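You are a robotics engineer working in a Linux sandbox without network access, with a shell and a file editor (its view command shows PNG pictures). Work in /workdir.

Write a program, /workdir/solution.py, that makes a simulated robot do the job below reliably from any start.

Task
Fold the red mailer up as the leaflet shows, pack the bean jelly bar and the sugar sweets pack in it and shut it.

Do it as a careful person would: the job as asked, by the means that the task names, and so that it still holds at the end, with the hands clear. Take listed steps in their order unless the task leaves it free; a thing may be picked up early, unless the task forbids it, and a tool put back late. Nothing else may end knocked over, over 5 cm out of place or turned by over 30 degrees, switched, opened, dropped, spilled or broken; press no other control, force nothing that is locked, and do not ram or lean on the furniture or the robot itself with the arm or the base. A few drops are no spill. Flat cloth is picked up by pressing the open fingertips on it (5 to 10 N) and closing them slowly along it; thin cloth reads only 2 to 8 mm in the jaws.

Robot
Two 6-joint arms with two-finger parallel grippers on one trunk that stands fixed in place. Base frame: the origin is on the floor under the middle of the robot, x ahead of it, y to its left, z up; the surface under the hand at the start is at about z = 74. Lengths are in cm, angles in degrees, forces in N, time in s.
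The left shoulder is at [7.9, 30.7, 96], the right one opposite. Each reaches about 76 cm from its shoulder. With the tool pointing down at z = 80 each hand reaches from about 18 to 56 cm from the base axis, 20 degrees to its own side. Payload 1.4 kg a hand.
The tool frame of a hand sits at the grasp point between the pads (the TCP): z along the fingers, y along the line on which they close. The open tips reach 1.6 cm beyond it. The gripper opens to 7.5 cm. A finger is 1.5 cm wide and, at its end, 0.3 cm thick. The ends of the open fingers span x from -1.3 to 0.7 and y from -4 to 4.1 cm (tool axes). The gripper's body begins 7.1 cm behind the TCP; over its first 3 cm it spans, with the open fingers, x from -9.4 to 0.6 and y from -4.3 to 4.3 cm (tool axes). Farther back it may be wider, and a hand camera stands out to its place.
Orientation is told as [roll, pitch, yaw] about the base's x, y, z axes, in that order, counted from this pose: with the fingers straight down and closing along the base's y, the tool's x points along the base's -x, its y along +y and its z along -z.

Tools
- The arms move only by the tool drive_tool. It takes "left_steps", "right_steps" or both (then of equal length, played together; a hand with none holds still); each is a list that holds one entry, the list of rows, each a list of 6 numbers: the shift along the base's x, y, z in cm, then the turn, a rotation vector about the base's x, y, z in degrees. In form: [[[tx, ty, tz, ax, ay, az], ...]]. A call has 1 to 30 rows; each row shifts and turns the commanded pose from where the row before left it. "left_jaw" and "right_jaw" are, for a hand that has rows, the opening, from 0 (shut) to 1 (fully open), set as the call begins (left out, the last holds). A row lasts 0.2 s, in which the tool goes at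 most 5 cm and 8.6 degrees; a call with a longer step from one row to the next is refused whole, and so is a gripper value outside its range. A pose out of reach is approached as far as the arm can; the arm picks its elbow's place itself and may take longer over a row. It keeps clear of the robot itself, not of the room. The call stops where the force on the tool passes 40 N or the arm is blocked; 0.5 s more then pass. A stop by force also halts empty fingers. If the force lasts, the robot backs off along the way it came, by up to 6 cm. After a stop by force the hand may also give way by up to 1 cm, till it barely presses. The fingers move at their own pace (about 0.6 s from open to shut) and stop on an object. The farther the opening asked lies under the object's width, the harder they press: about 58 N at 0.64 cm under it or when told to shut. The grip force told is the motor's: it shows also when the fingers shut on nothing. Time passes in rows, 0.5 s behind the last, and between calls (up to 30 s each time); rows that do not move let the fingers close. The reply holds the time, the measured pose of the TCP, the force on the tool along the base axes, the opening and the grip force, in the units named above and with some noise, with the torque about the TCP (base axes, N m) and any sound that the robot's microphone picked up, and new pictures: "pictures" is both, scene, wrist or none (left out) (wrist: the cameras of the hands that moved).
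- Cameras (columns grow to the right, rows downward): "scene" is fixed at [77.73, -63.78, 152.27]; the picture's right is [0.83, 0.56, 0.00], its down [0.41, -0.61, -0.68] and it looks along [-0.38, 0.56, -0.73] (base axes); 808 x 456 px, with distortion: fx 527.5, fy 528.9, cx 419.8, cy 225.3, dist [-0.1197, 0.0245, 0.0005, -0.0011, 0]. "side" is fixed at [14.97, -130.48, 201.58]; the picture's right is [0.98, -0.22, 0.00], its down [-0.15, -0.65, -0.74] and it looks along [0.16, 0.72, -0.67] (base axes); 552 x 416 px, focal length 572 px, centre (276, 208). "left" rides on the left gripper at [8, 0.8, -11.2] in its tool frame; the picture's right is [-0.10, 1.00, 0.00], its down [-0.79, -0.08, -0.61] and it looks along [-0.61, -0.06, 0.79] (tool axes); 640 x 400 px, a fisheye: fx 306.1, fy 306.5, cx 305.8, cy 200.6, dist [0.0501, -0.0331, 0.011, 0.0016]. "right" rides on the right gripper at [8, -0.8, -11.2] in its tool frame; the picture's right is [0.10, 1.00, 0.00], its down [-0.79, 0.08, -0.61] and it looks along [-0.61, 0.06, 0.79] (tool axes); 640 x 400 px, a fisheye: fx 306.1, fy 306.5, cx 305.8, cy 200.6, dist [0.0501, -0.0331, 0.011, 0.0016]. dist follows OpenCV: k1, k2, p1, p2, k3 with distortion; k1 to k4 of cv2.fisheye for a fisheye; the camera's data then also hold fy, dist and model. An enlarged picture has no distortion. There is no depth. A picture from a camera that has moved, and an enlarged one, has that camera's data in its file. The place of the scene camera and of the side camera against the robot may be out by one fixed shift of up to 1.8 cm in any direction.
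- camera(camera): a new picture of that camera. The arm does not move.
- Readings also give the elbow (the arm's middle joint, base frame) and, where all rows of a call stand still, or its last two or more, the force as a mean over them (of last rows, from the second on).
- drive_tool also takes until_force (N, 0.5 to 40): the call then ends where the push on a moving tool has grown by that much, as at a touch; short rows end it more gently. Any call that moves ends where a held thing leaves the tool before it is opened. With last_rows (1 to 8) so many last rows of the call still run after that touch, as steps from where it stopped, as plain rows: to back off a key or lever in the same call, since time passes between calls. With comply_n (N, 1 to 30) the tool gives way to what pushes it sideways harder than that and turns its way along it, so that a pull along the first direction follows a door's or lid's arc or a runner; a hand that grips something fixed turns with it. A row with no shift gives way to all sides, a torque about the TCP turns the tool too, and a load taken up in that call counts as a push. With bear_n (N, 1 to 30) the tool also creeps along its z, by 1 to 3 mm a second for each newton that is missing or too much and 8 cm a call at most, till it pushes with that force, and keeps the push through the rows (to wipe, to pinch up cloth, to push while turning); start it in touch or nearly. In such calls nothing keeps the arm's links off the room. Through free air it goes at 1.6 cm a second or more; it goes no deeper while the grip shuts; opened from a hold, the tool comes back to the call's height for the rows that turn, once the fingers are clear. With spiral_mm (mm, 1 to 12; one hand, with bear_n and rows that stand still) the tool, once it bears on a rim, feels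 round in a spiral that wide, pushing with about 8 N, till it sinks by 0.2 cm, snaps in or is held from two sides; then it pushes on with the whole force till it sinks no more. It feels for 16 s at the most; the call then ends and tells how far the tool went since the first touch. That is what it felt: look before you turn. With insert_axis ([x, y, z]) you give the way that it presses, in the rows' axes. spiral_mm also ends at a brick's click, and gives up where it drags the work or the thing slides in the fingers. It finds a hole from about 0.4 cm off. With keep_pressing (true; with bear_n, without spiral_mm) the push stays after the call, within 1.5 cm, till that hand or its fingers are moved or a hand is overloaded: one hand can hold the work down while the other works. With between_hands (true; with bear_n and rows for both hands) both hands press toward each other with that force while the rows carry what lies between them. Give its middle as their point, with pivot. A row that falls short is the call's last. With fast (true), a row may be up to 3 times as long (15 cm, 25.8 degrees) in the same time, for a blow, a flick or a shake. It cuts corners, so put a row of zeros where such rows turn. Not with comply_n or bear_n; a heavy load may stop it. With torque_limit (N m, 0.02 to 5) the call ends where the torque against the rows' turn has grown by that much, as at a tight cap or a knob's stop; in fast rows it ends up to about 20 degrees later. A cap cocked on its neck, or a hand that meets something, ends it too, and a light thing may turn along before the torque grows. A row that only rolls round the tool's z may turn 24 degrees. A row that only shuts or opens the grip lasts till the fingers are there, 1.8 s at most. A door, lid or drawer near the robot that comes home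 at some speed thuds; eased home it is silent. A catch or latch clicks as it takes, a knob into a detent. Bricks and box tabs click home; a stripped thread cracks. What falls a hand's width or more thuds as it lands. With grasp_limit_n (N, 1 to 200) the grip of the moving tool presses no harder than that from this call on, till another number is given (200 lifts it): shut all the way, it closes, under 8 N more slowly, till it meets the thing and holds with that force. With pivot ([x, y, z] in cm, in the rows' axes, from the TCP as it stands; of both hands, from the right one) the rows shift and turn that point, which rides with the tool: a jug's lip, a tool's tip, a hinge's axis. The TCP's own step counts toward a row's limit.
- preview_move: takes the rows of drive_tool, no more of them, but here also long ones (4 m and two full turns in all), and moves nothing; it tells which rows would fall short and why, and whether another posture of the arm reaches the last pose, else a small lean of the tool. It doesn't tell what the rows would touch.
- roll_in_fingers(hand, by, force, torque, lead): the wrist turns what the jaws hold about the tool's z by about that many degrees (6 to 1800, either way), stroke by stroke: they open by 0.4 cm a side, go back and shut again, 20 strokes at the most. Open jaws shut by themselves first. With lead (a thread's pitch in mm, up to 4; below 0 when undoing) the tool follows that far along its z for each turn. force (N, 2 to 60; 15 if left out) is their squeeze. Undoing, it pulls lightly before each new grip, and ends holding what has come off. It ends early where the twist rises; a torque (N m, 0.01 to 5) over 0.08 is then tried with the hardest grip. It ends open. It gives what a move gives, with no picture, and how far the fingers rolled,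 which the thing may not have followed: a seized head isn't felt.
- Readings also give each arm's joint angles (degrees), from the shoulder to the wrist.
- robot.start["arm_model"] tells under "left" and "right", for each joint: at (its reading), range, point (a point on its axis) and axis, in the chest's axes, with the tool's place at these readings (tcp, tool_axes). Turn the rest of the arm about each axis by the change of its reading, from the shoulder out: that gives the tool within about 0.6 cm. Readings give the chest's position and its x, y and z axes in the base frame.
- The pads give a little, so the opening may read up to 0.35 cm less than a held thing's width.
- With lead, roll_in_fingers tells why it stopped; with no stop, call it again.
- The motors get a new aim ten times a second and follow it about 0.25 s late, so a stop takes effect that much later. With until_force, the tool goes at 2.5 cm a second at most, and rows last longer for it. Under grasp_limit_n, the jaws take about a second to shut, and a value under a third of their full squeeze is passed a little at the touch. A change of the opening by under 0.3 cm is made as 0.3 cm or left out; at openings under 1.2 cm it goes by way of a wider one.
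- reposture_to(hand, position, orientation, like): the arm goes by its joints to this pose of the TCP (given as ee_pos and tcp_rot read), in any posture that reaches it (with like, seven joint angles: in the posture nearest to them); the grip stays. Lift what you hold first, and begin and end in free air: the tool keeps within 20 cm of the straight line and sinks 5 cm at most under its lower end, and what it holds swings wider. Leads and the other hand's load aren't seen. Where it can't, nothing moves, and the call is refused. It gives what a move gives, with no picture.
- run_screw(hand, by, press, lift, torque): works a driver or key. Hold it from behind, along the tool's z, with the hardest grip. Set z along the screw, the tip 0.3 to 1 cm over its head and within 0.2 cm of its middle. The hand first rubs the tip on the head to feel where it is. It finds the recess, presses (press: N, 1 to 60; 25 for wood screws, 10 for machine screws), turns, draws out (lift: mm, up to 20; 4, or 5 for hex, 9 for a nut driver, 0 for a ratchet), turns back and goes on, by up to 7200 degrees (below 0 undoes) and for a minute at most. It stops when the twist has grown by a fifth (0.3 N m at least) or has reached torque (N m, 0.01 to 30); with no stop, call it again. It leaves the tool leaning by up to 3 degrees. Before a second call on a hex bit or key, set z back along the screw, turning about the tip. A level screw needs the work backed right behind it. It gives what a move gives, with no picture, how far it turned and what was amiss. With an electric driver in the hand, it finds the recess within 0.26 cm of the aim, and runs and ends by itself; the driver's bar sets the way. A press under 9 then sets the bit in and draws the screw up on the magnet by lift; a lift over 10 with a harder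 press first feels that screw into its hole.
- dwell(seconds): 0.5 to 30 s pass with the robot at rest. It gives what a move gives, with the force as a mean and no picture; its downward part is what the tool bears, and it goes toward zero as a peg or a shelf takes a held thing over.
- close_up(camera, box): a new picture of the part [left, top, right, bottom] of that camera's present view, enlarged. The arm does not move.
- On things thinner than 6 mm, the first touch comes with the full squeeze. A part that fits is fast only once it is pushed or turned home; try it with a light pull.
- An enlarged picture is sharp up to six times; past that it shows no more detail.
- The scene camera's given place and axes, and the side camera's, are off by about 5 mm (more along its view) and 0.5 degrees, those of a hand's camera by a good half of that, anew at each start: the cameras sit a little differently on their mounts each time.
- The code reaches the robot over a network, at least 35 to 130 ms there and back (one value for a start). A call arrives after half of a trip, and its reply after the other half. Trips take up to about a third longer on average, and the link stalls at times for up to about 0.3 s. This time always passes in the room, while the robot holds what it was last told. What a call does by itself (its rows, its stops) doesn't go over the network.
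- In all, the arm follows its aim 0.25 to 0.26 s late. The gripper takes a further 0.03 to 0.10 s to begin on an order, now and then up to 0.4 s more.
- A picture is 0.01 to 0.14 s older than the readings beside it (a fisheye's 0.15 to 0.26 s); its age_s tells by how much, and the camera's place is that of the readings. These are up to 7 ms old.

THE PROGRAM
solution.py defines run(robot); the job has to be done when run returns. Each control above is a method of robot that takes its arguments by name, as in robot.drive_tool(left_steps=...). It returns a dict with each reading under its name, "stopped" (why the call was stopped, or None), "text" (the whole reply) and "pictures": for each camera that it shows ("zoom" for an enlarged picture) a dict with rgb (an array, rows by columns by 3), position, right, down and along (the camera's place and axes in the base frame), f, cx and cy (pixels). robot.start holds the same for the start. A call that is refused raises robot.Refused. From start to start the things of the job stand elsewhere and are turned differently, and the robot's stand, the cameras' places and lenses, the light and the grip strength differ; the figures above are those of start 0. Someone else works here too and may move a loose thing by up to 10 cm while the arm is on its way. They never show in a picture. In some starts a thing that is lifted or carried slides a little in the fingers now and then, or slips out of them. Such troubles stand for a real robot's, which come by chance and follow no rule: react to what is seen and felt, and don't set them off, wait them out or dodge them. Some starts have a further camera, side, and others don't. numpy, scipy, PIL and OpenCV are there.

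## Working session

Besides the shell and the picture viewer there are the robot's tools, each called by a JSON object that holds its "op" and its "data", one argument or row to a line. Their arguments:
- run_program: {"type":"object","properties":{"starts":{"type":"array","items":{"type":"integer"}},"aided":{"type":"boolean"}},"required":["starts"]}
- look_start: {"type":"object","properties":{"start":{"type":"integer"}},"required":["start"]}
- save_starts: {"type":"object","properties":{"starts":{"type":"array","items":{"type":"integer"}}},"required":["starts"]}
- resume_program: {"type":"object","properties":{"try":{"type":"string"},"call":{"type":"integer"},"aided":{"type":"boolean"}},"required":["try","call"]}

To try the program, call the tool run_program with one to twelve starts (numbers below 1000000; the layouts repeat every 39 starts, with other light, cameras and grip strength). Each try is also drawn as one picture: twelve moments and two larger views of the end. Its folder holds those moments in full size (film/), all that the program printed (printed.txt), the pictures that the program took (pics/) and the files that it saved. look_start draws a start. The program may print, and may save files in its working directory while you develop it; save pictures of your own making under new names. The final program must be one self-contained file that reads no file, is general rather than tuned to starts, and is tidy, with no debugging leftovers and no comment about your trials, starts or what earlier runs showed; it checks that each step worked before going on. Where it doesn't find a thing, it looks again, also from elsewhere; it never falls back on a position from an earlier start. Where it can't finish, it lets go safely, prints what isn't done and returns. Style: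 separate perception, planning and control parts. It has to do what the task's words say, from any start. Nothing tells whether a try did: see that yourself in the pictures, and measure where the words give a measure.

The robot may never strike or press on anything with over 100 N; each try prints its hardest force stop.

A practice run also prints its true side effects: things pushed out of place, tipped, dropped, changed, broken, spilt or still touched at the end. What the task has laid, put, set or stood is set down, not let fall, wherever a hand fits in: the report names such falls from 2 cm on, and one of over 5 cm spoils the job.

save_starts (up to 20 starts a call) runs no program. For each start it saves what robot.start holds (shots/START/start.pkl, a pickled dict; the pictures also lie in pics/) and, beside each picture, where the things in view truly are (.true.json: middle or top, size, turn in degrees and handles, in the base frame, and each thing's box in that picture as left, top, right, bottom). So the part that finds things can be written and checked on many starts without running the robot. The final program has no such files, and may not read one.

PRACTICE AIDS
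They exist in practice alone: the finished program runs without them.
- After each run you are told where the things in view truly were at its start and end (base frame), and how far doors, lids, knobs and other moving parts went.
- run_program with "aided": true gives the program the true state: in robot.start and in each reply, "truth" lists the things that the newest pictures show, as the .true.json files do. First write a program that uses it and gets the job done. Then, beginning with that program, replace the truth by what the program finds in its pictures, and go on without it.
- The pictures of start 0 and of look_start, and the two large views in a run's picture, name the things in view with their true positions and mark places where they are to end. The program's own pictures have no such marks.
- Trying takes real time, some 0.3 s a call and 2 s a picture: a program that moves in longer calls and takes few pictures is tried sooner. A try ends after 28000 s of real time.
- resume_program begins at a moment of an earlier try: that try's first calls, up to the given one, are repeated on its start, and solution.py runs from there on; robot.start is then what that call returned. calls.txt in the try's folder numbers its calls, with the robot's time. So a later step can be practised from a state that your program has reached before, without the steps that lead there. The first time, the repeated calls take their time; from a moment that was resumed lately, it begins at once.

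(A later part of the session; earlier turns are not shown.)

```bash
cd /workdir; cat dev/x_steps.py
```

```text
Z = dict(local=(0, 0, 5), size=45)
def back_fold(d, cx=35):
    h, est = d.hands, d.est; s = 'right'
    d.drag(flat_pose(cx, -11, 74, -55)); d.park(*SIDES)
    M = est.pose
    d.press('left', hold_on_back_wall(M, 'left')); d.rep('held'); M = est.pose
    flap = floor_flap(M, s)
    def predict(a): est.pose = lid_down_pose(M, a); est.angles['back'] = a
    for squeeze in (6.5, 8):
        route = flap.friction_lift(squeeze)
        d.approach(s, route[0], 7.5)
        h.move({s: route[:3]}, step=.5, hold=1)
        h.move({s: route[3:]}, step=.6, hold=1)
        h.move({s: [flap.goal(26, 8, 0, 4, 0), flap.goal(16, 8, 0, short=2)]}, step=1, hold=1); predict(7); d.rep('free')
        if est.angles['back'] > 3: break
        h.move({s: route[0].shifted([0, 0, 8])}, step=1)
    else: return False
    route = flap.scoop(est.angles['back'], 120)
    h.move({s: route[0]}, step=1.5); h.move({s: route[1:]}, step=1.0, hold=2)
    def steep(a, share, load=1.):
        n = vec(0, sind(a), cosd(a)); radial = vec(0, -cosd(a), sind(a)); F = 2.5 * load * (n - share * radial)
        return flap.goal(a, 42, 1.8, F[1], F[2])
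    h.move({s: steep(120, 1)}, hold=2); predict(120); d.rep('120')
    g = Goal(h.aim('left')); h.move({'left': [g, g.shifted([0, 0, .6])]}, step=1, hold=1)
    d.leave('left', M[:3, :3] @ vec(-5, 5, 2))
    h.move({s: [steep(a, np.tan(np.radians(165 - a))) for a in (128, 136, 144, 150)]}, step=1.2, hold=4); predict(140); d.rep('deep')
    for _ in range(3): d.robot.dwell(seconds=30)
    d.rep('deep')
    h.move({s: [steep(a, min(1, np.tan(np.radians(165 - a))), strain(a, 92)) for a in np.arange(140, 75, -10)]}, step=1.5, hold=1); predict(90)
    d.leave(s, M[:3, :3] @ vec(0, -2, 5)); d.rep('free'); d.save('up'); return True
def front_fold(d):
    h, est = d.hands, d.est; s = 'right'
    a0 = describe(est.pose)[4]; M = lid_down_pose(est.pose, -a0); M = flat_pose(M[0, 3], M[1, 3], 74, heading(M[:3, 0])); log('floor', a0, describe(M))
    G = front_grip(est.frames(), s)
    d.approach(s, G, 4.5, [G.drawn_back(5), G]); h.grip(s, 0, 58)
    N = flat_pose(36, 0, 74, -145); K = flat_pose(39, 0, 74, -90); M = frame(None, vec(-2, 0, 0)) @ M
    route = [front_swing(frame(None, .4 * EZ) @ M, s, a, 0, False) for a in (80, 66, 52)] + [front_swing(M, s, 52 * (1 - u), 80 * u + 10) for u in (.1, .25, .5, .75, 1)]
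    route += [front_swing(blend(M, N, u), s, 0, 90) for u in (.25, .5, .75, 1)]
    h.move({s: route}, step=1.3, hold=1); est.pose = N; est.angles['front'] = 90; est.angles['back'] = 61
    h.move({s: [front_swing(N, s, -1, a) for a in (105, 120, 132, 143)]}, step=1.2, hold=3); est.angles['front'] = 138; d.rep('deep')
    for _ in range(4): d.robot.dwell(seconds=30)
    d.rep('deep')
    route = [front_swing(N, s, 0, a).giving(-3.3 * strain(a, 85) * EZ) for a in (125, 110, 95, 90)] + [front_swing(blend(N, K, u), s, 0, 90).giving(-.5 * EZ) for u in (.25, .5, .75, 1)] + [front_swing(K, s, 0, 88, False)]
    h.move({s: route}, step=1.5, hold=2); est.pose = K; est.angles['front'] = 85
    h.grip(s, 3); h.move({s: Goal(h.aim(s)).drawn_back(5)}, step=2); d.park(s); d.rep('walls'); d.save('walls')
def ears(d, s):
    for wall in ('front', 'back'):
        d.watch = (wall, wall + '_ear' + TAG[s]); d.rep('before')
        if wall == 'back' and d.est.angles['back'] < 68: nudge(d, s)
        d.fold(EAR_PUSH[wall], s, 148)
def edge_angle(est, s, hinge):
    edge = apply(panel_frames(np.eye(4), seen_from(s, est.angles))['innerR'], (INNER_END, 0, 0)); return heading([edge[0] - hinge, edge[2]])
def crease_roll(d, s):
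    h, est = d.hands, d.est; T = TAG[s]; d.watch = ('outer' + T, 'rim' + T, 'inner' + T); M = est.pose
    flap = side_flap(M, s)
    for squeeze in (8, 9):
        route = flap.friction_lift(squeeze)
        d.approach(s, route[0], 7.5)
        h.move({s: route[:3]}, step=.5, hold=1)
        h.move({s: route[3:]}, step=.6, hold=1); d.rep('lifted'); log('    ', d.where(s, route[-1].point, M))
        h.move({s: [flap.goal(26, 8, 0, 4, 0), flap.goal(16, 8, 0, short=2)]}, step=1, hold=1); est.angles['rim' + T] = 22; d.rep('free')
        rest = edge_angle(est, s, RIM_X)
        if rest > 12: break
        h.move({s: route[0].shifted([0, 0, 8])}, step=1)
    else: return False
    route = turn_over(M, s, rest); flap = inner_flap(M, s)
    h.move({s: route[0]}, step=1.5)
    for part in (route[1:6], route[6:9], route[9:13], route[13:]):
        h.move({s: part}, step=1.0, hold=2); d.rep('turn')
    h.move({s: [flap.pushed(a, 45, 2.6, 6 * strain(a, 95), 0) for a in (160, 140, 120, 100, 85)] + [flap.goal(85, 45, 2.6).drawn_back(3)]}, step=1.5); d.rep('free')
    return True
def lift_roll(d, s):
    h, est = d.hands, d.est; T = TAG[s]; M = est.pose; flap = outer_flap(M, s)
    route = flap.friction_lift(6.5, 48, 25)
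    h.move({s: [route[0].shifted(4 * EZ).drawn_back(1), route[0].shifted(.7 * EZ)]}, step=2, hold=1); h.settle(s)
    h.move({s: route[:3]}, step=.5, hold=1); h.move({s: route[3:]}, step=.6, hold=1); d.rep('lifted'); log('    ', d.where(s, route[-1].point, M))
    h.move({s: [flap.goal(34, 25, 0, 3, 0), flap.goal(22, 25, 0, short=2)]}, step=1, hold=1); d.rep('free')
def nudge(d, s, wall='back'):
    h, est = d.hands, d.est; M = est.pose; A = dict(est.angles); a0 = A[wall]; d.watch = (wall,); P = NUDGE[wall]; top = {'back': 86, 'front': 91}[wall]
    G = P.goal(M, s, A, a0 - {'back': 5, 'front': 12}[wall]); d.approach(s, G, 0.0, [G.drawn_back(5), G])
    h.move({s: [P.goal(M, s, A, a, u) for a, u in zip(np.linspace(a0, top, 4), (.2, .5, .7, .8))]}, step=1.2, hold=1); est.angles[wall] = top; d.rep('nudged')
    G = P.goal(M, s, A, 70); h.move({s: [G, G.drawn_back(5)]}, step=1.5); est.angles[wall] = 82; d.rep('free')
def clamp(d, s, delta=None):
    h, est = d.hands, d.est; M = est.pose; T = TAG[s]; d.watch = ('front', 'back', 'front_ear' + T, 'back_ear' + T)
    G = hold_at_ears(M, s, .7); d.approach(s, G, 3.5, [G.drawn_back(8), G.shifted(.6 * EZ)]); d.rep('over ears', **Z)
    G = hold_at_ears(M, s, .2); h.move({s: [G.shifted(.5 * EZ), G.giving(-3 * EZ)]}, step=.5, hold=1); z0 = d.where(s, G.point, M)[0][2]; log('touch', d.where(s, G.point, M))
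    delta = delta or 6.15 * np.radians(min(87.5 - est.angles['back'], 91 - est.angles['front']))
    h.move({s: G.shifted((delta + z0 - CARD) * EZ)}, step=.5, hold=1); h.settle(s); log('up', delta, d.where(s, G.point, M))
    h.grip(s, 0, 40); d.rep('gripped', **Z); log('  ', h.gap(s), d.where(s, G.point, M))
    h.move({s: [G, G.giving(-20 * EZ)]}, step=.5, hold=2); d.rep('clamped', **Z); log('  ', h.gap(s), d.where(s, G.point, M))
def side_up(d, s):
    h, est = d.hands, d.est; T = TAG[s]; d.watch = ('outer' + T, 'rim' + T, 'inner' + T); M = est.pose
    flap = side_flap(M, s); route = flap.friction_lift(7, 22, 13); P = route[-1].point
    d.approach(s, route[0], flap.gap)
    h.move({s: route[0]}, step=.5, hold=1); h.move({s: route[1:3]}, step=.5, hold=1); log('catch', d.where(s, P, M))
    h.move({s: route[3:]}, step=.6, hold=1); d.rep('lifted'); log('    ', d.where(s, P, M))
    def tip(x, z, lean, f=NOTHING): return Stage(M, s).goal((x, -1, z), (-sind(lean), 0, -cosd(lean)), FRONTWARD, TIP - EY * flap.gap / 2, f)
    h.move({s: [tip(22, 5.2, 18, (-5.5, 0, -2.5)), tip(20.8, 5.8, 24, (-4.5, 0, -3))]}, step=.6, hold=1); d.rep('curled'); log('    ', d.where(s, P, M))
    h.move({s: [tip(23, 4.5, 30), tip(25.3, 2.5, 35)]}, step=1, hold=1); P = under_side(M, s, 0, 0).point
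    h.move({s: [under_side(M, s, *p) for p in ((25.3, 1.5), (23.5, .7))]}, jaws={s: OPENING}, step=1.5, hold=1); h.settle(s); d.rep('free'); log('    ', d.where(s, P, M))
    if est.angles['rim' + T] < 8: return False
    h.move({s: under_side(M, s, 19.2, .7, (-2, 0, 0))}, step=.8, hold=1); d.rep('under'); log('    ', d.where(s, P, M))
    h.move({s: [raise_side(M, s, a, 1) for a in (10, 25, 40, 55, 72)]}, step=.8, hold=2); d.rep('scooped'); log('    ', d.where(s, P, M))
    h.move({s: [raise_side(M, s, a, u) for a, u in ((60, .5), (45, .2), (22, 0))] + [raise_side(M, s, 22, 0).drawn_back(9)]}, step=1.5); d.rep('free')
    return est.angles['outer' + T] > 15
def sayer(d, s):
    T = TAG[s]; h = d.hands; d.watch = ('outer' + T, 'rim' + T, 'inner' + T)
    def say(tag, G):
        M = d.est.pose; d.rep(tag, **Z); log('    ', h.gap(s), d.where(s, G.point, M), apply(inverse(M), apply(G.pose, G.point)), h.clicks, [d.est.angles[k] for k in d.watch])
    return say
def roll(d, s):
    h, est = d.hands, d.est; T = TAG[s]; M = est.pose; a0 = est.angles['outer' + T]; say = sayer(d, s)
    r0, i0 = est.angles['rim' + T], est.angles['inner' + T]
    G = roll_over(M, s, a0 - 7, r0, i0, 4.3, 45, gap=7.5)[0]; d.approach(s, G, 7.5, [G.drawn_back(4), G])
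    route = [roll_over(M, s, a, r0 + b, i0 + b / 3, 4.3, l, (-f, 0, 0), 7.5)[0] for a, b, l, f in ((a0, 0, 45, .5), (60, 4, 45, 1), (75, 6, 45, 1.2), (85, 8, 40, 1.2))]
    h.move({s: route}, step=.8, hold=1); say('raised', route[-1])
    if est.angles['outer' + T] < 25: raise SystemExit
    route = [roll_over(M, s, 86, r0 + 8, i0 + 3, 2.6, 30, (-1.3, 0, -1.5), 7.5)[0], roll_over(M, s, 90, 45, 11, 2.6, 15, (-1.5, 0, -4), 7.5)[0], roll_over(M, s, 90, 68, 13, 2.6, 5, (-1, 0, -4.5), 7.5)[0]]
    h.move({s: route}, step=.8, hold=1); say('level', route[-1])
    G = roll_over(M, s, 90, 85, 15, 2.6, 0, (-.5, 0, -5), 5.5)[0]; h.move({s: G}, jaws={s: 5.5}, step=.6, hold=1); say('down', G)
    G = roll_over(M, s, 90, 90, 25, 2.6, 0, (-.5, 0, -5), 3.6)[0]; h.move({s: G}, jaws={s: 3.6}, step=.5, hold=1); say('backed', G)
    for z, f in ((3.5, 4), (1.5, 2), (.55, 0)):
        G = straddle(M, s, z, 3.3, f); h.move({s: G}, jaws={s: 3.3}, step=.6, hold=1); say(f'deep {z}', G)
    G = straddle(M, s, .55, 2.0); h.move({s: G}, jaws={s: 0}, step=.3, hold=2, grasp_limit_n=35); say('squeeze', G)
    G = straddle(M, s, .55, .9); h.move({s: G}, step=.5, hold=1); say('centred', G)
def seat(d, s):
    h, est = d.hands, d.est; M = est.pose; say = sayer(d, s)
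    c = h.clicks
    for f in (16, 20):
        h.grip(s, 1.8); G = straddle(M, s, 3.5, .9); h.move({s: G}, step=1, hold=1); h.grip(s, 0, f)
        G = straddle(M, s, 2.5, .9, 27); h.move({s: G}, step=.5, hold=2); say(f'seat {f}', G)
        h.move({s: Goal(h.pose(s))})
        if h.clicks > c: return True
def rim_press(d, s):
    h, est = d.hands, d.est; M = est.pose; say = sayer(d, s)
    h.grip(s, 2.2); h.move({s: [straddle(M, s, 3, .9), straddle(M, s, 7.8, .9)]}, step=1.5); G = straddle(M, s, 7.4, 1.5); h.move({s: G}, jaws={s: 0}, hold=4); h.settle(s)
    for f in (14,):
        G = straddle(M, s, 6.55, 1.5, f); h.move({s: G}, step=.5, hold=2); say(f'press {f}', G)
    G = straddle(M, s, 8, .9); h.move({s: [straddle(M, s, 6.55, 1.5), G]}, step=1); say('off', G)
def hold_wall(d, s):
    h, M = d.hands, d.est.pose; G = straddle(M, s, 8, .9)
    h.move({s: G}, jaws={s: 3}, hold=2); h.move({s: straddle(M, s, 2.5, .9)}, step=1.5, hold=1); h.grip(s, 0, 58); G = straddle(M, s, 2.5, .9, 20); h.move({s: G}, step=.6, hold=1); sayer(d, s)('holding', G)
def pack(d, name, s, y, tilt):
    h, est = d.hands, d.est; M = est.pose; t = d.robot.T[name]; w = t['size'][1]
    yaw = heading(M[:3, 0]); yaw = yaw + (t['yaw'] - yaw + 90) % 180 - 90
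    I = flat_pose(*t['centre'][:2], 74, yaw); lean = max((0, .15, .3, .45, .6), key=lambda l: min(est.joints_for(s, item_grip(I, s, l).shifted(5 * EZ).pose)[1], 12) - l); G = item_grip(I, s, lean); log('lean', lean)
    d.approach(s, G, 7.5, [G.shifted(4 * EZ), G]); h.wait([s], 6, {s: 0}, grasp_limit_n=5); log(name, 'gap', h.gap(s), h.reply[s + '_gripper_force'])
    h.move({s: G.shifted(4 * EZ)}, step=2)
    P = M @ frame(None, (0, y, CARD)) @ turn_about(vec(0, -w / 2, 0), EX * tilt); G = item_grip(P, s, lean)
    above = G.shifted(M[:3, :3] @ vec(0, -2.5 if tilt > 10 else -.5, 8))
    h.move({s: Room(est, s, w, h.balls(OTHER[s]), ()).way(h.aim(s), above)}, step=3, by_joints=True)
    h.move({s: G.shifted(.6 * EZ)}, step=1.2, hold=1); h.settle(s); d.rep('over'); h.move({s: G.giving(-1 * EZ)}, step=.5, hold=1); log('   ', h.gap(s), d.where(s))
    h.wait([s], 3, {s: w + .7}, grasp_limit_n=200); h.move({s: above}, step=1.2); d.park(s); d.rep('packed')
    t = d.robot.T[name]; log('   ', apply(inverse(est.pose), t['centre']), t['yaw'], t['tilt'])
def hold_tuck(d, s, down=16):
    h, est = d.hands, d.est; G = tuck_grip(est.frames(), s)
    d.approach(s, G, 4.5, [G.drawn_back(5), G]); h.grip(s, 0, 58); log('tuck gap', h.gap(s))
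    h.move({s: G.giving(-down * EZ)}, step=.6, hold=1)
def let_go(d, s):
    h = d.hands; h.move({s: Goal(h.aim(s))}); h.grip(s, 3.5); h.move({s: Goal(h.aim(s)).drawn_back(5)}, step=2); d.park(s)
def wing(d, s, top=170, wait=2):
    h, est = d.hands, d.est; M = est.pose; name = 'wing' + TAG[s]; A = dict(est.angles); rest = A[name]; push = WING_PUSH
    G = push.goal(M, s, A, rest - 15); d.watch = (name, 'lid', 'tuck')
    d.approach(s, G, 0.0, [G.drawn_back(3.5), G]); a0 = rest; e = 0
    for t in (45, 95, 140, top):
        route = [push.goal(M, s, A, a, .02 + .8 * strain(a, rest)) for a in np.linspace(a0, t, 2 + int((t - a0) / 18))]
        e = h.push(s, route + route[-1:], 3, e)
        if e is None: log('STOP'); e = 0
        est.angles[name] = a0 = t; d.rep(f'{name} at {t}'); log('    ', d.where(s, BALL, M), e)
    for _ in range(wait): d.robot.dwell(seconds=30)
    d.rep('held'); end = 90
    h.move({s: [push.goal(M, s, A, a, .6 * strain(a, end)) for a in np.linspace(top, end - 20, 7)[1:]]}, step=1.5, hold=1); est.angles[name] = end
    h.move({s: Goal(h.aim(s)).drawn_back(6)}, step=2); d.park(s); d.rep(f'{name} free')
def tuck_bend(d, s, top=66):
    h, est = d.hands, d.est; M = est.pose; A = dict(est.angles); d.watch = ('lid', 'tuck'); N = flat_pose(39, -2, 74, -60); l0 = A['lid']
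    def G(u, lid, tuck, load):
        P = blend(M, N, u); F = panel_frames(P, {**A, 'lid': lid, 'tuck': tuck}); g = tuck_grip(F, s)
        return g.giving(P[:3, :3] @ vec(0, 1.2, -4) * load, 30 * load * P[:3, 0], apply(inverse(g.pose) @ F['tuck'], (0, TUCK_Y, CARD / 2)))
    h.move({s: [G(u, l0, 8 * u, 0) for u in (0, .25, .5, .75, 1)]}, step=1.2, hold=1); est.pose = N; d.rep('turned')
    h.move({s: [G(1, l0 + (14 - l0) * strain(a, 0), a, strain(a, 0)) for a in np.linspace(8, top, 7)]}, step=1.2, hold=2); d.rep('tuck bent')
    h.move({s: [G(1, 11, a, strain(a, 35)) for a in (55, 45, 35)]}, step=1.2, hold=1); est.angles['tuck'] = 35
    let_go(d, s); d.rep('tuck free')
def shut_goal(M, s, A, lid, tuck, rest, lid_load):
    B = {**A, 'lid': lid}; G = TUCK_PUSH.goal(M, s, B, tuck); F = panel_frames(M, {**B, 'tuck': tuck})['tuck']
    reach = TUCK_PUSH.spot[1] - TUCK_Y; N = YIELD['tuck'] * strain(tuck, rest) / reach
    f = (lid_load * YIELD['lid'] - N * (reach + 12.94 * cosd(tuck))) / (12.94 * sind(tuck))
    return G.giving(N * F[:3, 2] + f * F[:3, 1])
def pre_close(d, s):
    h, est = d.hands, d.est; M = est.pose; A = dict(est.angles); l0, t0 = A['lid'], A['tuck']; d.watch = ('lid', 'tuck', 'wingL', 'wingR')
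    G = shut_goal(M, s, A, l0, t0 - 14, t0, 0); d.approach(s, G, 0.0, [G.drawn_back(4), G])
    for l, t, u in ((l0 + 3, t0 + 8, .3), (25, t0 + 18, .9), (45, t0 + 18, 1), (62, t0 + 15, 1), (80, t0 + 12, 1)):
        G = shut_goal(M, s, A, l, t, t0, u); h.move({s: G}, step=1, hold=1); est.angles.update(lid=l, tuck=t); d.rep(f'lid {l}'); log('    ', d.where(s, BALL, M), G.force @ M[:3, :3])
    h.move({s: [shut_goal(M, s, A, l, t0 + t, t0, u) for l, t, u in ((65, 8, .6), (50, 2, .1), (40, -14, 0))]}, step=1.2); h.move({s: Goal(h.aim(s)).drawn_back(5)}, step=2); d.park(s); d.rep('lid free')
def tuck_force(F, tuck, load, reach, lid_moment):
    N = 26 * load / reach
    return N * F[:3, 2] + (lid_moment - N * (reach + 12.94 * cosd(tuck))) / (12.94 * sind(tuck)) * F[:3, 1]
def edge_goal(M, s, A, lid, tuck, load, lid_moment, x):
    F = panel_frames(np.eye(4), {**A, 'lid': lid, 'tuck': tuck})['tuck']
    return Stage(M, s).goal(apply(F, (x, TUCK_END, 0)), (-.25, -.05, -1), EX, vec(0, -.55, .1), tuck_force(F, tuck, load, 5.8, lid_moment))
def face_goal(M, s, A, lid, tuck, load, lid_moment, x, reach=4.3):
    B = {**A, 'lid': lid}; F = panel_frames(M, {**B, 'tuck': tuck})['tuck']
    return Push('tuck', (x, TUCK_Y + reach), 38, TUCK_PUSH.keys).goal(M, s, B, tuck).giving(tuck_force(F, tuck, load, reach, lid_moment))
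def backstop(d, s='left'):
    G = Stage(d.est.pose, s).goal((3, HALF_DEPTH + .8, 0), (-.8, -.35, -1), EX); back = d.est.pose[:3, 1]
    d.approach(s, G, 0.0, [G.shifted(1.5 * back + .7 * EZ).drawn_back(7), G.shifted(.6 * back + .7 * EZ)])
    d.hands.move({s: [G.shifted(.4 * EZ), G.giving(-3 * EZ), G.giving(-16 * EZ)]}, step=.7, hold=1); log('stop', d.where(s))
def tuck_deep(d, s, x=-2):
    h, est = d.hands, d.est; M = est.pose; A = dict(est.angles); l0, t0 = A['lid'], A['tuck']; d.watch = ('lid', 'tuck', 'front', 'back')
    G = edge_goal(M, s, A, l0, t0, 0, 0, x); out = -M[:3, 1]; d.approach(s, G, 0.0, [G.shifted(2 * out + 3 * EZ), G.shifted(1.5 * out)]); e = np.zeros(3)
    h.move({s: G}, step=.8)
    for l, t in ((l0 - 2, 50), (l0 - 4, 65), (l0 - 5, 80), (l0 - 5, 95), (l0 - 4, 106), (l0 - 4, 106)):
        G = edge_goal(est.pose, s, A, l, t, strain(t, t0), 0, x); e = h.steer(s, [G], 4, e); d.rep(f'edge {l} {t}'); log('    ', h.miss(s, G) @ M[:3, :3], G.force @ M[:3, :3], e @ M[:3, :3], d.where('left')[0])
    h.move({s: [edge_goal(est.pose, s, A, l0 - 4, t, strain(t, 58), 0, x) for t in (90, 75, 58)] + [edge_goal(est.pose, s, A, l0 - 4, 58, 0, 0, x).shifted(2 * out + EZ)]}, step=1.2, hold=1); d.rep('edge free')
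def tuck_in(d, s, x=-2):
    h, est = d.hands, d.est; M = est.pose; A = dict(est.angles); l0, t0 = A['lid'], A['tuck']; d.watch = ('lid', 'tuck', 'front', 'back')
    G = face_goal(M, s, A, l0, t0 - 14, 0, 0, x); d.approach(s, G, 0.0, [G.drawn_back(3), G]); e = np.zeros(3)
    for l, t in ((l0 + 2, t0 + 8), (52, 80), (55, 95), (58, 107), (58, 107), (64, 107), (70, 105)):
        G = face_goal(est.pose, s, A, l, t, strain(t, t0), max(0, l - l0), x); e = h.steer(s, [G], 4, e); d.rep(f'face {l} {t}'); log('    ', h.miss(s, G) @ M[:3, :3], G.force @ M[:3, :3], e @ M[:3, :3], d.where(s, BALL)[0])
    G = Goal(h.pose(s)); h.move({s: [G.giving(-2 * EZ), G.shifted(-1.5 * M[:3, 1] + .6 * EZ)]}, step=.5, hold=1); d.rep('let go')
    h.move({s: G.drawn_back(6)}, step=2)
def press_home(d, s):
    h, est = d.hands, d.est; M = est.pose; A = dict(est.angles)
    def G(l, f): return Stage(M, s).goal(apply(panel_frames(np.eye(4), {**A, 'lid': l})['lid'], (0, TUCK_Y - 1.5, -BALL_RADIUS)), (-.25, .15, -1), (.7, -.7, 0), BALL, -f * EZ)
    d.approach(s, G(A['lid'] - 5, 0), 0.0, [G(A['lid'] - 5, 0).drawn_back(3), G(A['lid'] - 5, 0)]); e = np.zeros(3)
    for l, f in ((78, 5), (85, 7), (90, 9), (91, 12)):
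        h.move({s: G(l, f)}, step=.5, hold=1); d.rep(f'press {l}'); log('    ', h.miss(s, G(l, f)), h.clicks)
    h.move({s: [G(90, 0), G(60, 0)]}, step=1); d.park(s); d.rep('free')
def pinch_goal(M, s, A, lid, tuck, load, lid_moment, x=-2, reach=4.0, gap=4.7):
    F = panel_frames(np.eye(4), {**A, 'lid': lid, 'tuck': tuck})['tuck']; lean = max(lid, 56) - 31
    return Stage(M, s).goal(apply(F, (x, TUCK_Y + reach, 0)), (-.08, sind(lean), -cosd(lean)), EX, TIP + EY * gap / 2, tuck_force(F, tuck, load, reach, lid_moment))
def roof_goal(M, s, A, lid, force, x=-2, back=3.4):
    F = panel_frames(np.eye(4), {**A, 'lid': lid})['lid']; lean = np.interp(lid, (70, 90), (39, 30))
    return Stage(M, s).goal(apply(F, (x, TUCK_Y - back, 0)), (-.08, sind(lean), -cosd(lean)), EX, TIP - EY * OPENING / 2, force * F[:3, 2])
def tuck_in(d, s):
    h, est = d.hands, d.est; M = est.pose; A = dict(est.angles); l0, t0 = A['lid'], A['tuck']; d.watch = ('lid', 'tuck', 'front', 'back')
    G = pinch_goal(M, s, A, l0, t0 - 14, 0, 0); d.approach(s, G, 4.7, [G.drawn_back(3), G]); e = np.zeros(3)
    for l, t in ((l0 + 3, t0 + 3), (50, 75), (55, 92), (58, 107), (58, 107), (64, 107), (70, 104)):
        G = pinch_goal(est.pose, s, A, l, t, 1.15 * strain(t, t0), max(0, l - l0)); e = h.steer(s, [G], 4, e); d.rep(f'pinch {l} {t}'); log('    ', h.miss(s, G) @ M[:3, :3], G.force @ M[:3, :3], e @ M[:3, :3], d.where(s, G.point)[0])
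    d.save('in')
    if est.angles['lid'] < 62: return
    G = roof_goal(est.pose, s, A, 70, 4); h.move({s: G}, jaws={s: OPENING}, step=.5, hold=1); d.rep('roof'); e = np.zeros(3)
    for l, f in ((77, 6), (84, 7), (90, 8), (91, 11)):
        G = roof_goal(est.pose, s, A, l, f); e = h.steer(s, [G], 4, e); d.rep(f'roof {l}'); log('    ', h.miss(s, G) @ M[:3, :3], e @ M[:3, :3], h.clicks)
    h.move({s: [Goal(h.pose(s)), Goal(h.pose(s)).drawn_back(8)]}, step=1); d.park(s); d.rep('free')
def roof_goal(M, s, A, lid, force, x=-2, back=3.6, gap=4.7):
    F = panel_frames(np.eye(4), {**A, 'lid': lid})['lid']; lean = np.interp(lid, (70, 80, 90), (39, 16, 4))
    return Stage(M, s).goal(apply(F, (x, TUCK_Y - back, 0)), (-.08, sind(lean), -cosd(lean)), EX, TIP - EY * gap / 2, (0, 1.5 * (lid < 80), -force))
def home(d, s):
    h, est = d.hands, d.est; M = est.pose; A = dict(est.angles); d.watch = ('lid', 'tuck', 'front', 'back')
    P = TIP - EY * 4.7 / 2; up = apply(inverse(est.frames()['lid']), apply(h.pose(s), P)); log('upper tip', up); back = np.clip(TUCK_Y - up[1], 2.5, 4.2); e = np.zeros(3)
    for l, f in ((74, 7), (79, 7), (84, 8), (90, 8), (91, 11)):
        G = roof_goal(M, s, A, l, f, back=back); e = h.steer(s, [G], 4, e); d.rep(f'roof {l}'); log('    ', h.miss(s, G) @ M[:3, :3], e @ M[:3, :3], h.clicks, d.where(s, TIP + EY * 2.35)[0])
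    d.save('pressed')
    h.move({s: [Goal(h.pose(s)), Goal(h.pose(s)).drawn_back(8)]}, step=1); d.park(s); d.rep('free')
```

```bash
cd /workdir; cat dev/lib.py dev/mont.py dev/t_flat.py; cat tmp/dry.py; ls runs | tr '\n' ' '; ls runs/061_start0 runs/061_start0/pics | head -60
```

```text
import glob,json,pickle,sys,time
sys.path.insert(0,'/workdir/dev')
from PIL import Image
import os
for _f in ['a_base','b_kin','c_model','d_shape','e_track']: exec(compile(open(f'/workdir/dev/{_f}.py').read(),_f,'exec'))
np.set_printoptions(suppress=True,linewidth=200,precision=2)
def truth_of(s):
    T={}
    for f in glob.glob(f'/workdir/shots/{s}/pics/*.true.json'):
        for t in json.load(open(f))['things']: T[t['name']]=t
    return T
def draw(view,est,scale=1.5,marks=True):
    im=cv2.resize(view.rgb,None,fx=scale,fy=scale,interpolation=cv2.INTER_CUBIC)
    e=Edges(view,est.eye(view),est.frames(),est.screening_balls(view));o=e.search(np.full(len(e.points),3.0))
    for u,d in zip(e.pixels,o):
        cv2.circle(im,tuple(np.round(((u+.5)*scale-.5)*16).astype(int)),20,(0,255,0) if abs(d)<1.3 else (0,120,255),-1,cv2.LINE_AA,4)
    return im
def sheet(ims,cols,w=None,name='/workdir/tmp/a.png'):
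    w=w or ims[0].shape[1]; ims=[cv2.resize(i,(w,int(i.shape[0]*w/i.shape[1])),interpolation=cv2.INTER_AREA) for i in ims];h=max(i.shape[0] for i in ims)
    M=np.zeros((h*((len(ims)+cols-1)//cols),w*cols,3),np.uint8)
    for k,i in enumerate(ims): M[(k//cols)*h:(k//cols)*h+i.shape[0],(k%cols)*w:(k%cols+1)*w]=i
    Image.fromarray(M).save(name)
import sys,glob
from PIL import Image,ImageDraw
# mont.py run pattern cols width [from to]
R=sys.argv[1]
if R=='last': R=sorted(glob.glob('/workdir/runs/*'))[-1]
fs=sorted(glob.glob(f'{R}/{sys.argv[2]}'));c=int(sys.argv[3]);w=int(sys.argv[4])
if len(sys.argv)>5: fs=fs[int(sys.argv[5]):int(sys.argv[6])]
ims=[Image.open(f).convert('RGB') for f in fs];h=max(int(i.height*w/i.width) for i in ims)
M=Image.new('RGB',(c*w,h*((len(ims)+c-1)//c)))
for k,(f,i) in enumerate(zip(fs,ims)):
    i=i.resize((w,int(i.height*w/i.width)),Image.LANCZOS);d=ImageDraw.Draw(i);n=f.split('/')[-1][:-4];d.rectangle((0,0,7*len(n)+4,13),fill='black');d.text((2,1),n,fill='yellow');M.paste(i,((k%c)*w,(k//c)*h))
M.save('/workdir/tmp/a.png')
# dev-only: quick fit of a camera against the known (aided) mailer state
def redness(rgb):
    f = cv2.GaussianBlur(rgb.astype(np.float32), (0, 0), 0.7)
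    return (f[..., 0] - f[..., 1]) / (f[..., 0] + f[..., 1] + 12.0)

def sample(img, uv):
    sh = uv.shape[:-1]
    uv = uv.reshape(-1, uv.shape[-2], 2).astype(np.float32) if uv.ndim > 2 else uv[None].astype(np.float32)
    return cv2.remap(img, uv[..., 0], uv[..., 1], cv2.INTER_LINEAR, borderMode=cv2.BORDER_REPLICATE).reshape(sh + img.shape[2:])

def edge_samples(step=0.7):
    out = []
    for n, p in PANELS.items():
        for a, b in zip(p.outline, np.roll(p.outline, -1, 0)):
            L = np.linalg.norm(b - a); k = max(1, int(round(L / step))); t = (b - a) / L
            for i in range(k):
                q = a + (b - a) * (i + .5) / k; nn = vec(t[1], -t[0])
                o = q + 0.6 * nn
                if any(cv2.pointPolygonTest(pp.outline.astype(np.float32), (float(o[0]), float(o[1])), False) >= 0 for pp in PANELS.values()): continue
                out.append((n, q, nn))
    return out
ES = edge_samples()

def fit_camera(pic, pose, angles={}):
    """Corrected camera pose, given the true mailer pose."""
    F = panel_frames(pose, angles)
    P = np.array([apply(F[n], [q[0], q[1], CARD * 0.6]) for n, q, _ in ES])
    Q = np.array([apply(F[n], [q[0] + 0.1 * nn[0], q[1] + 0.1 * nn[1], CARD * 0.6]) for n, q, nn in ES])
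    red = redness(pic.rgb); lum = pic.rgb.astype(np.float32).mean(2)
    x = np.zeros(6); sig = vec(4, 4, 4, 1.0, 1.0, 1.0)
    def cam(x): return pic.pose @ frame(rotvec(x[:3]), x[3:])
    for reach in (45, 35, 25, 18, 12, 8, 5, 4, 3, 3):
        u = pic.project(P, cam(x)); n = pic.project(Q, cam(x)) - u; n /= np.linalg.norm(n, axis=1)[:, None]
        s = np.arange(-reach - 3, reach + 3.01, 0.5)
        uv = u[:, None] + s[None, :, None] * n[:, None]
        r = sample(red, uv); l = sample(lum, uv)
        g = (r[:, :-12] - r[:, 12:]) * (r[:, :-12] > 0.3) * (r[:, 12:] < 0.25) * (l[:, 12:] > 0.9 * l[:, :-12])
        fine = r[:, 5:-7] - r[:, 7:-5]
        sc = fine * (g > 0.2) * np.exp(-0.5 * (s[6:-6] / reach) ** 2)
        k = sc.argmax(1); d = s[6:-6][k]
        ok = (sc.max(1) > 0.02) & (u > 4).all(1) & (u < [pic.width - 5, pic.height - 5]).all(1)
        J = np.stack([((pic.project(P, cam(x + 1e-3 * e)) - u) * n).sum(1) / 1e-3 for e in np.eye(6)], 1)
        dx = np.zeros(6)
        for it in range(8):
            e = d - J @ dx
            w = ok / (1 + (e / max(0.8, reach / 4)) ** 2) ** 2 / max(1.0, reach / 3) ** 2
            dx = np.linalg.solve(J.T @ (J * w[:, None]) + np.diag(1 / sig ** 2), J.T @ (w * d) - x / sig ** 2)
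        x = x + dx
    good = ok & (np.abs(d - J @ dx) < 1.5)
    return cam(x), int(good.sum()), float(np.sqrt(np.mean((d - J @ dx)[good] ** 2))) if good.any() else 9

def draw(pic, pose, angles, cam=None, scale=2):
    im = cv2.resize(pic.rgb, None, fx=scale, fy=scale, interpolation=cv2.INTER_CUBIC)
    F = panel_frames(pose, angles)
    for n, p in PANELS.items():
        pts = np.concatenate([np.linspace(a, b, 8) for a, b in zip(p.outline, np.roll(p.outline, -1, 0))])
        u = pic.project(apply(F[n], np.column_stack([pts, np.full(len(pts), CARD / 2)])), cam)
        cv2.polylines(im, [np.round(((u + .5) * scale - .5) * 16).astype(np.int32)], True, (0, 255, 255), 1, cv2.LINE_AA, 4)
    return im
# dry run of solution.py against a fake robot that follows its commands (catches crashes, shows the clearances)
import sys,os,pickle,glob,json,gc
os.chdir('/workdir/tmp'); open('log.txt','w').close()
exec(compile(open('/workdir/solution.py').read(),'solution','exec'))
class Fake:
    fake=True
    class Refused(Exception): pass
    def __init__(s,n):
        s.start=pickle.load(open(f'/workdir/shots/{n}/start.pkl','rb'));T={};s.n=0;s.est=None
        for f in glob.glob(f'/workdir/shots/{n}/pics/*.true.json'):
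            for t in json.load(open(f))['things']: T[t['name']]=t
        s.start['truth']=list(T.values());s.P={x:read_pose(s.start,x) for x in SIDES};s.g={x:7.5 for x in SIDES};s.rows=0
    def reply(s,**k):
        r=dict(stopped=None,text='',t=0,**k);s.n+=1
        for x in SIDES:
            r[x+'_ee_pos']=s.P[x][:3,3];r[x+'_tcp_rot']=Rotation.from_matrix(s.P[x][:3,:3]@TOOL_DOWN.T).as_euler('xyz',degrees=True)
            r[x+'_joint angles']=np.insert(backward(x,s.P[x])[0],2,0);r[x+'_finger_gap']=s.g[x]
        return r
    def drive_tool(s,**k):
        H=sys._getframe(2).f_locals['self'];est=H.estimate;bad={}
        if s.n==0: s.P={x:s.P[x] for x in SIDES}
        n=max(len(k.get(x+'_steps',[[]])[0]) for x in SIDES);s.rows+=n
        for x in SIDES:
            if x+'_jaw' in k: s.g[x]=7.5*k[x+'_jaw']
        F=est.frames();free=not any(np.any(H.lead[x]) for x in SIDES if x+'_steps' in k)
        for i in range(n):
            B={}
            for x in SIDES:
                if x+'_steps' in k:
                    row=k[x+'_steps'][0][i]
                    assert np.linalg.norm(row[:3])<5 and np.linalg.norm(row[3:])<8.6,row
                    s.P[x]=frame(rotvec(row[3:])@s.P[x][:3,:3],s.P[x][:3,3]+row[:3])
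                B[x]=robot_balls(x,est.tool(x,backward(x,s.P[x])[0]) if x+'_steps' in k else H.aim(x),s.g[x])
                if x+'_steps' in k:
                    m={'slack':backward(x,s.P[x])[1]/4,'trunk':trunk_gap(B[x])}
                    if free: m['card']=card_gap(B[x][FINGERS.stop:],F,PANELS)
                    for a,v in m.items(): bad[x[0]+a]=min(v,bad.get(x[0]+a,9))
            bad['hands']=min(bad.get('hands',9),ball_gap(B['left'],B['right'])/2)
        bad={a:round(v,1) for a,v in bad.items() if v<1.2}
        if bad:
            f=sys._getframe(3);w=[]
            while f and f.f_code.co_name!='<module>': w.append(f'{f.f_code.co_name}:{f.f_lineno}');f=f.f_back
            print(s.n,bad,w[:4])
        for x in SIDES:
            if x+'_steps' in k and not np.any(H.lead[x]): pass
        r=s.reply()
        for x in SIDES:
            T=forward(x,H.rest[x])[0];r[x+'_ee_pos']=T[:3,3];r[x+'_tcp_rot']=Rotation.from_matrix(T[:3,:3]@TOOL_DOWN.T).as_euler('xyz',degrees=True)
        return r
    def dwell(s,**k): return s.reply()
    def pic(s,c):
        p=dict(s.start['pictures'][c]);p['rgb']=p['rgb']*0
        if c in SIDES:
            C=s.P[c]@inverse(read_pose(s.start,c))@Picture(p).pose;p.update(right=C[:3,0],down=C[:3,1],along=C[:3,2],position=C[:3,3])
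        return p
    def camera(s,camera): return s.reply(pictures={camera:s.pic(camera)})
    def close_up(s,camera,box): return s.reply(pictures={'zoom':s.pic(camera)})
_D=Dev.__init__
def _init(self,robot,saved=None):
    _D(self,robot,saved)
    if saved:
        for x in SIDES: robot.P[x]=self.hands.sent[x]
        self.hands.reply=robot.reply()
Dev.__init__=_init
if len(sys.argv)>2: exec(sys.argv[2])
fk=Fake(int(sys.argv[1]));run(fk);print('calls',fk.n,'rows',fk.rows)
003_start3 004_start3 005_start12 005_start8 006_start12 007_start11 008_start12 009_start12 010_start8 011_start8 012_start12 013_start12 014_start11 015_start11 016_start11 017_start28 018_start0 019_start0 020_start0 021_start0 022_start0 023_start0 024_start0 025_start0 026_start0 027_start0 028_start0 029_start0 030_start0 031_start0 032_start0 033_start0 034_start0 035_start0 036_start0 037_start0 038_start0 039_start0 040_start0 041_start0 042_start0 043_start0 044_start0 045_start0 046_start0 047_start0 048_start0 049_start0 050_start0 051_start0 052_start0 053_start0 054_start0 055_start0 056_start0 057_start0 058_start0 059_start0 060_start0 061_start0 062_start0 063_start0 064_start0 065_start0 066_start0 067_start0 068_start0 069_start0 runs/061_start0:
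calls.txt
closedL.pkl
film
film.png
log.txt
meta.pkl
pics
printed.txt
solution.py
upL.pkl

runs/061_start0/pics:
399_zoom.json
399_zoom.png
401_zoom.json
401_zoom.png
406_zoom.json
406_zoom.png
408_zoom.json
408_zoom.png
410_zoom.json
410_zoom.png
412_zoom.json
412_zoom.png
420_zoom.json
420_zoom.png
422_zoom.json
422_zoom.png
424_zoom.json
424_zoom.png
426_zoom.json
426_zoom.png
428_zoom.json
428_zoom.png
430_zoom.json
430_zoom.png
432_zoom.json
432_zoom.png
434_zoom.json
434_zoom.png
436_zoom.json
436_zoom.png
443_zoom.json
443_zoom.png
451_zoom.json
451_zoom.png
```

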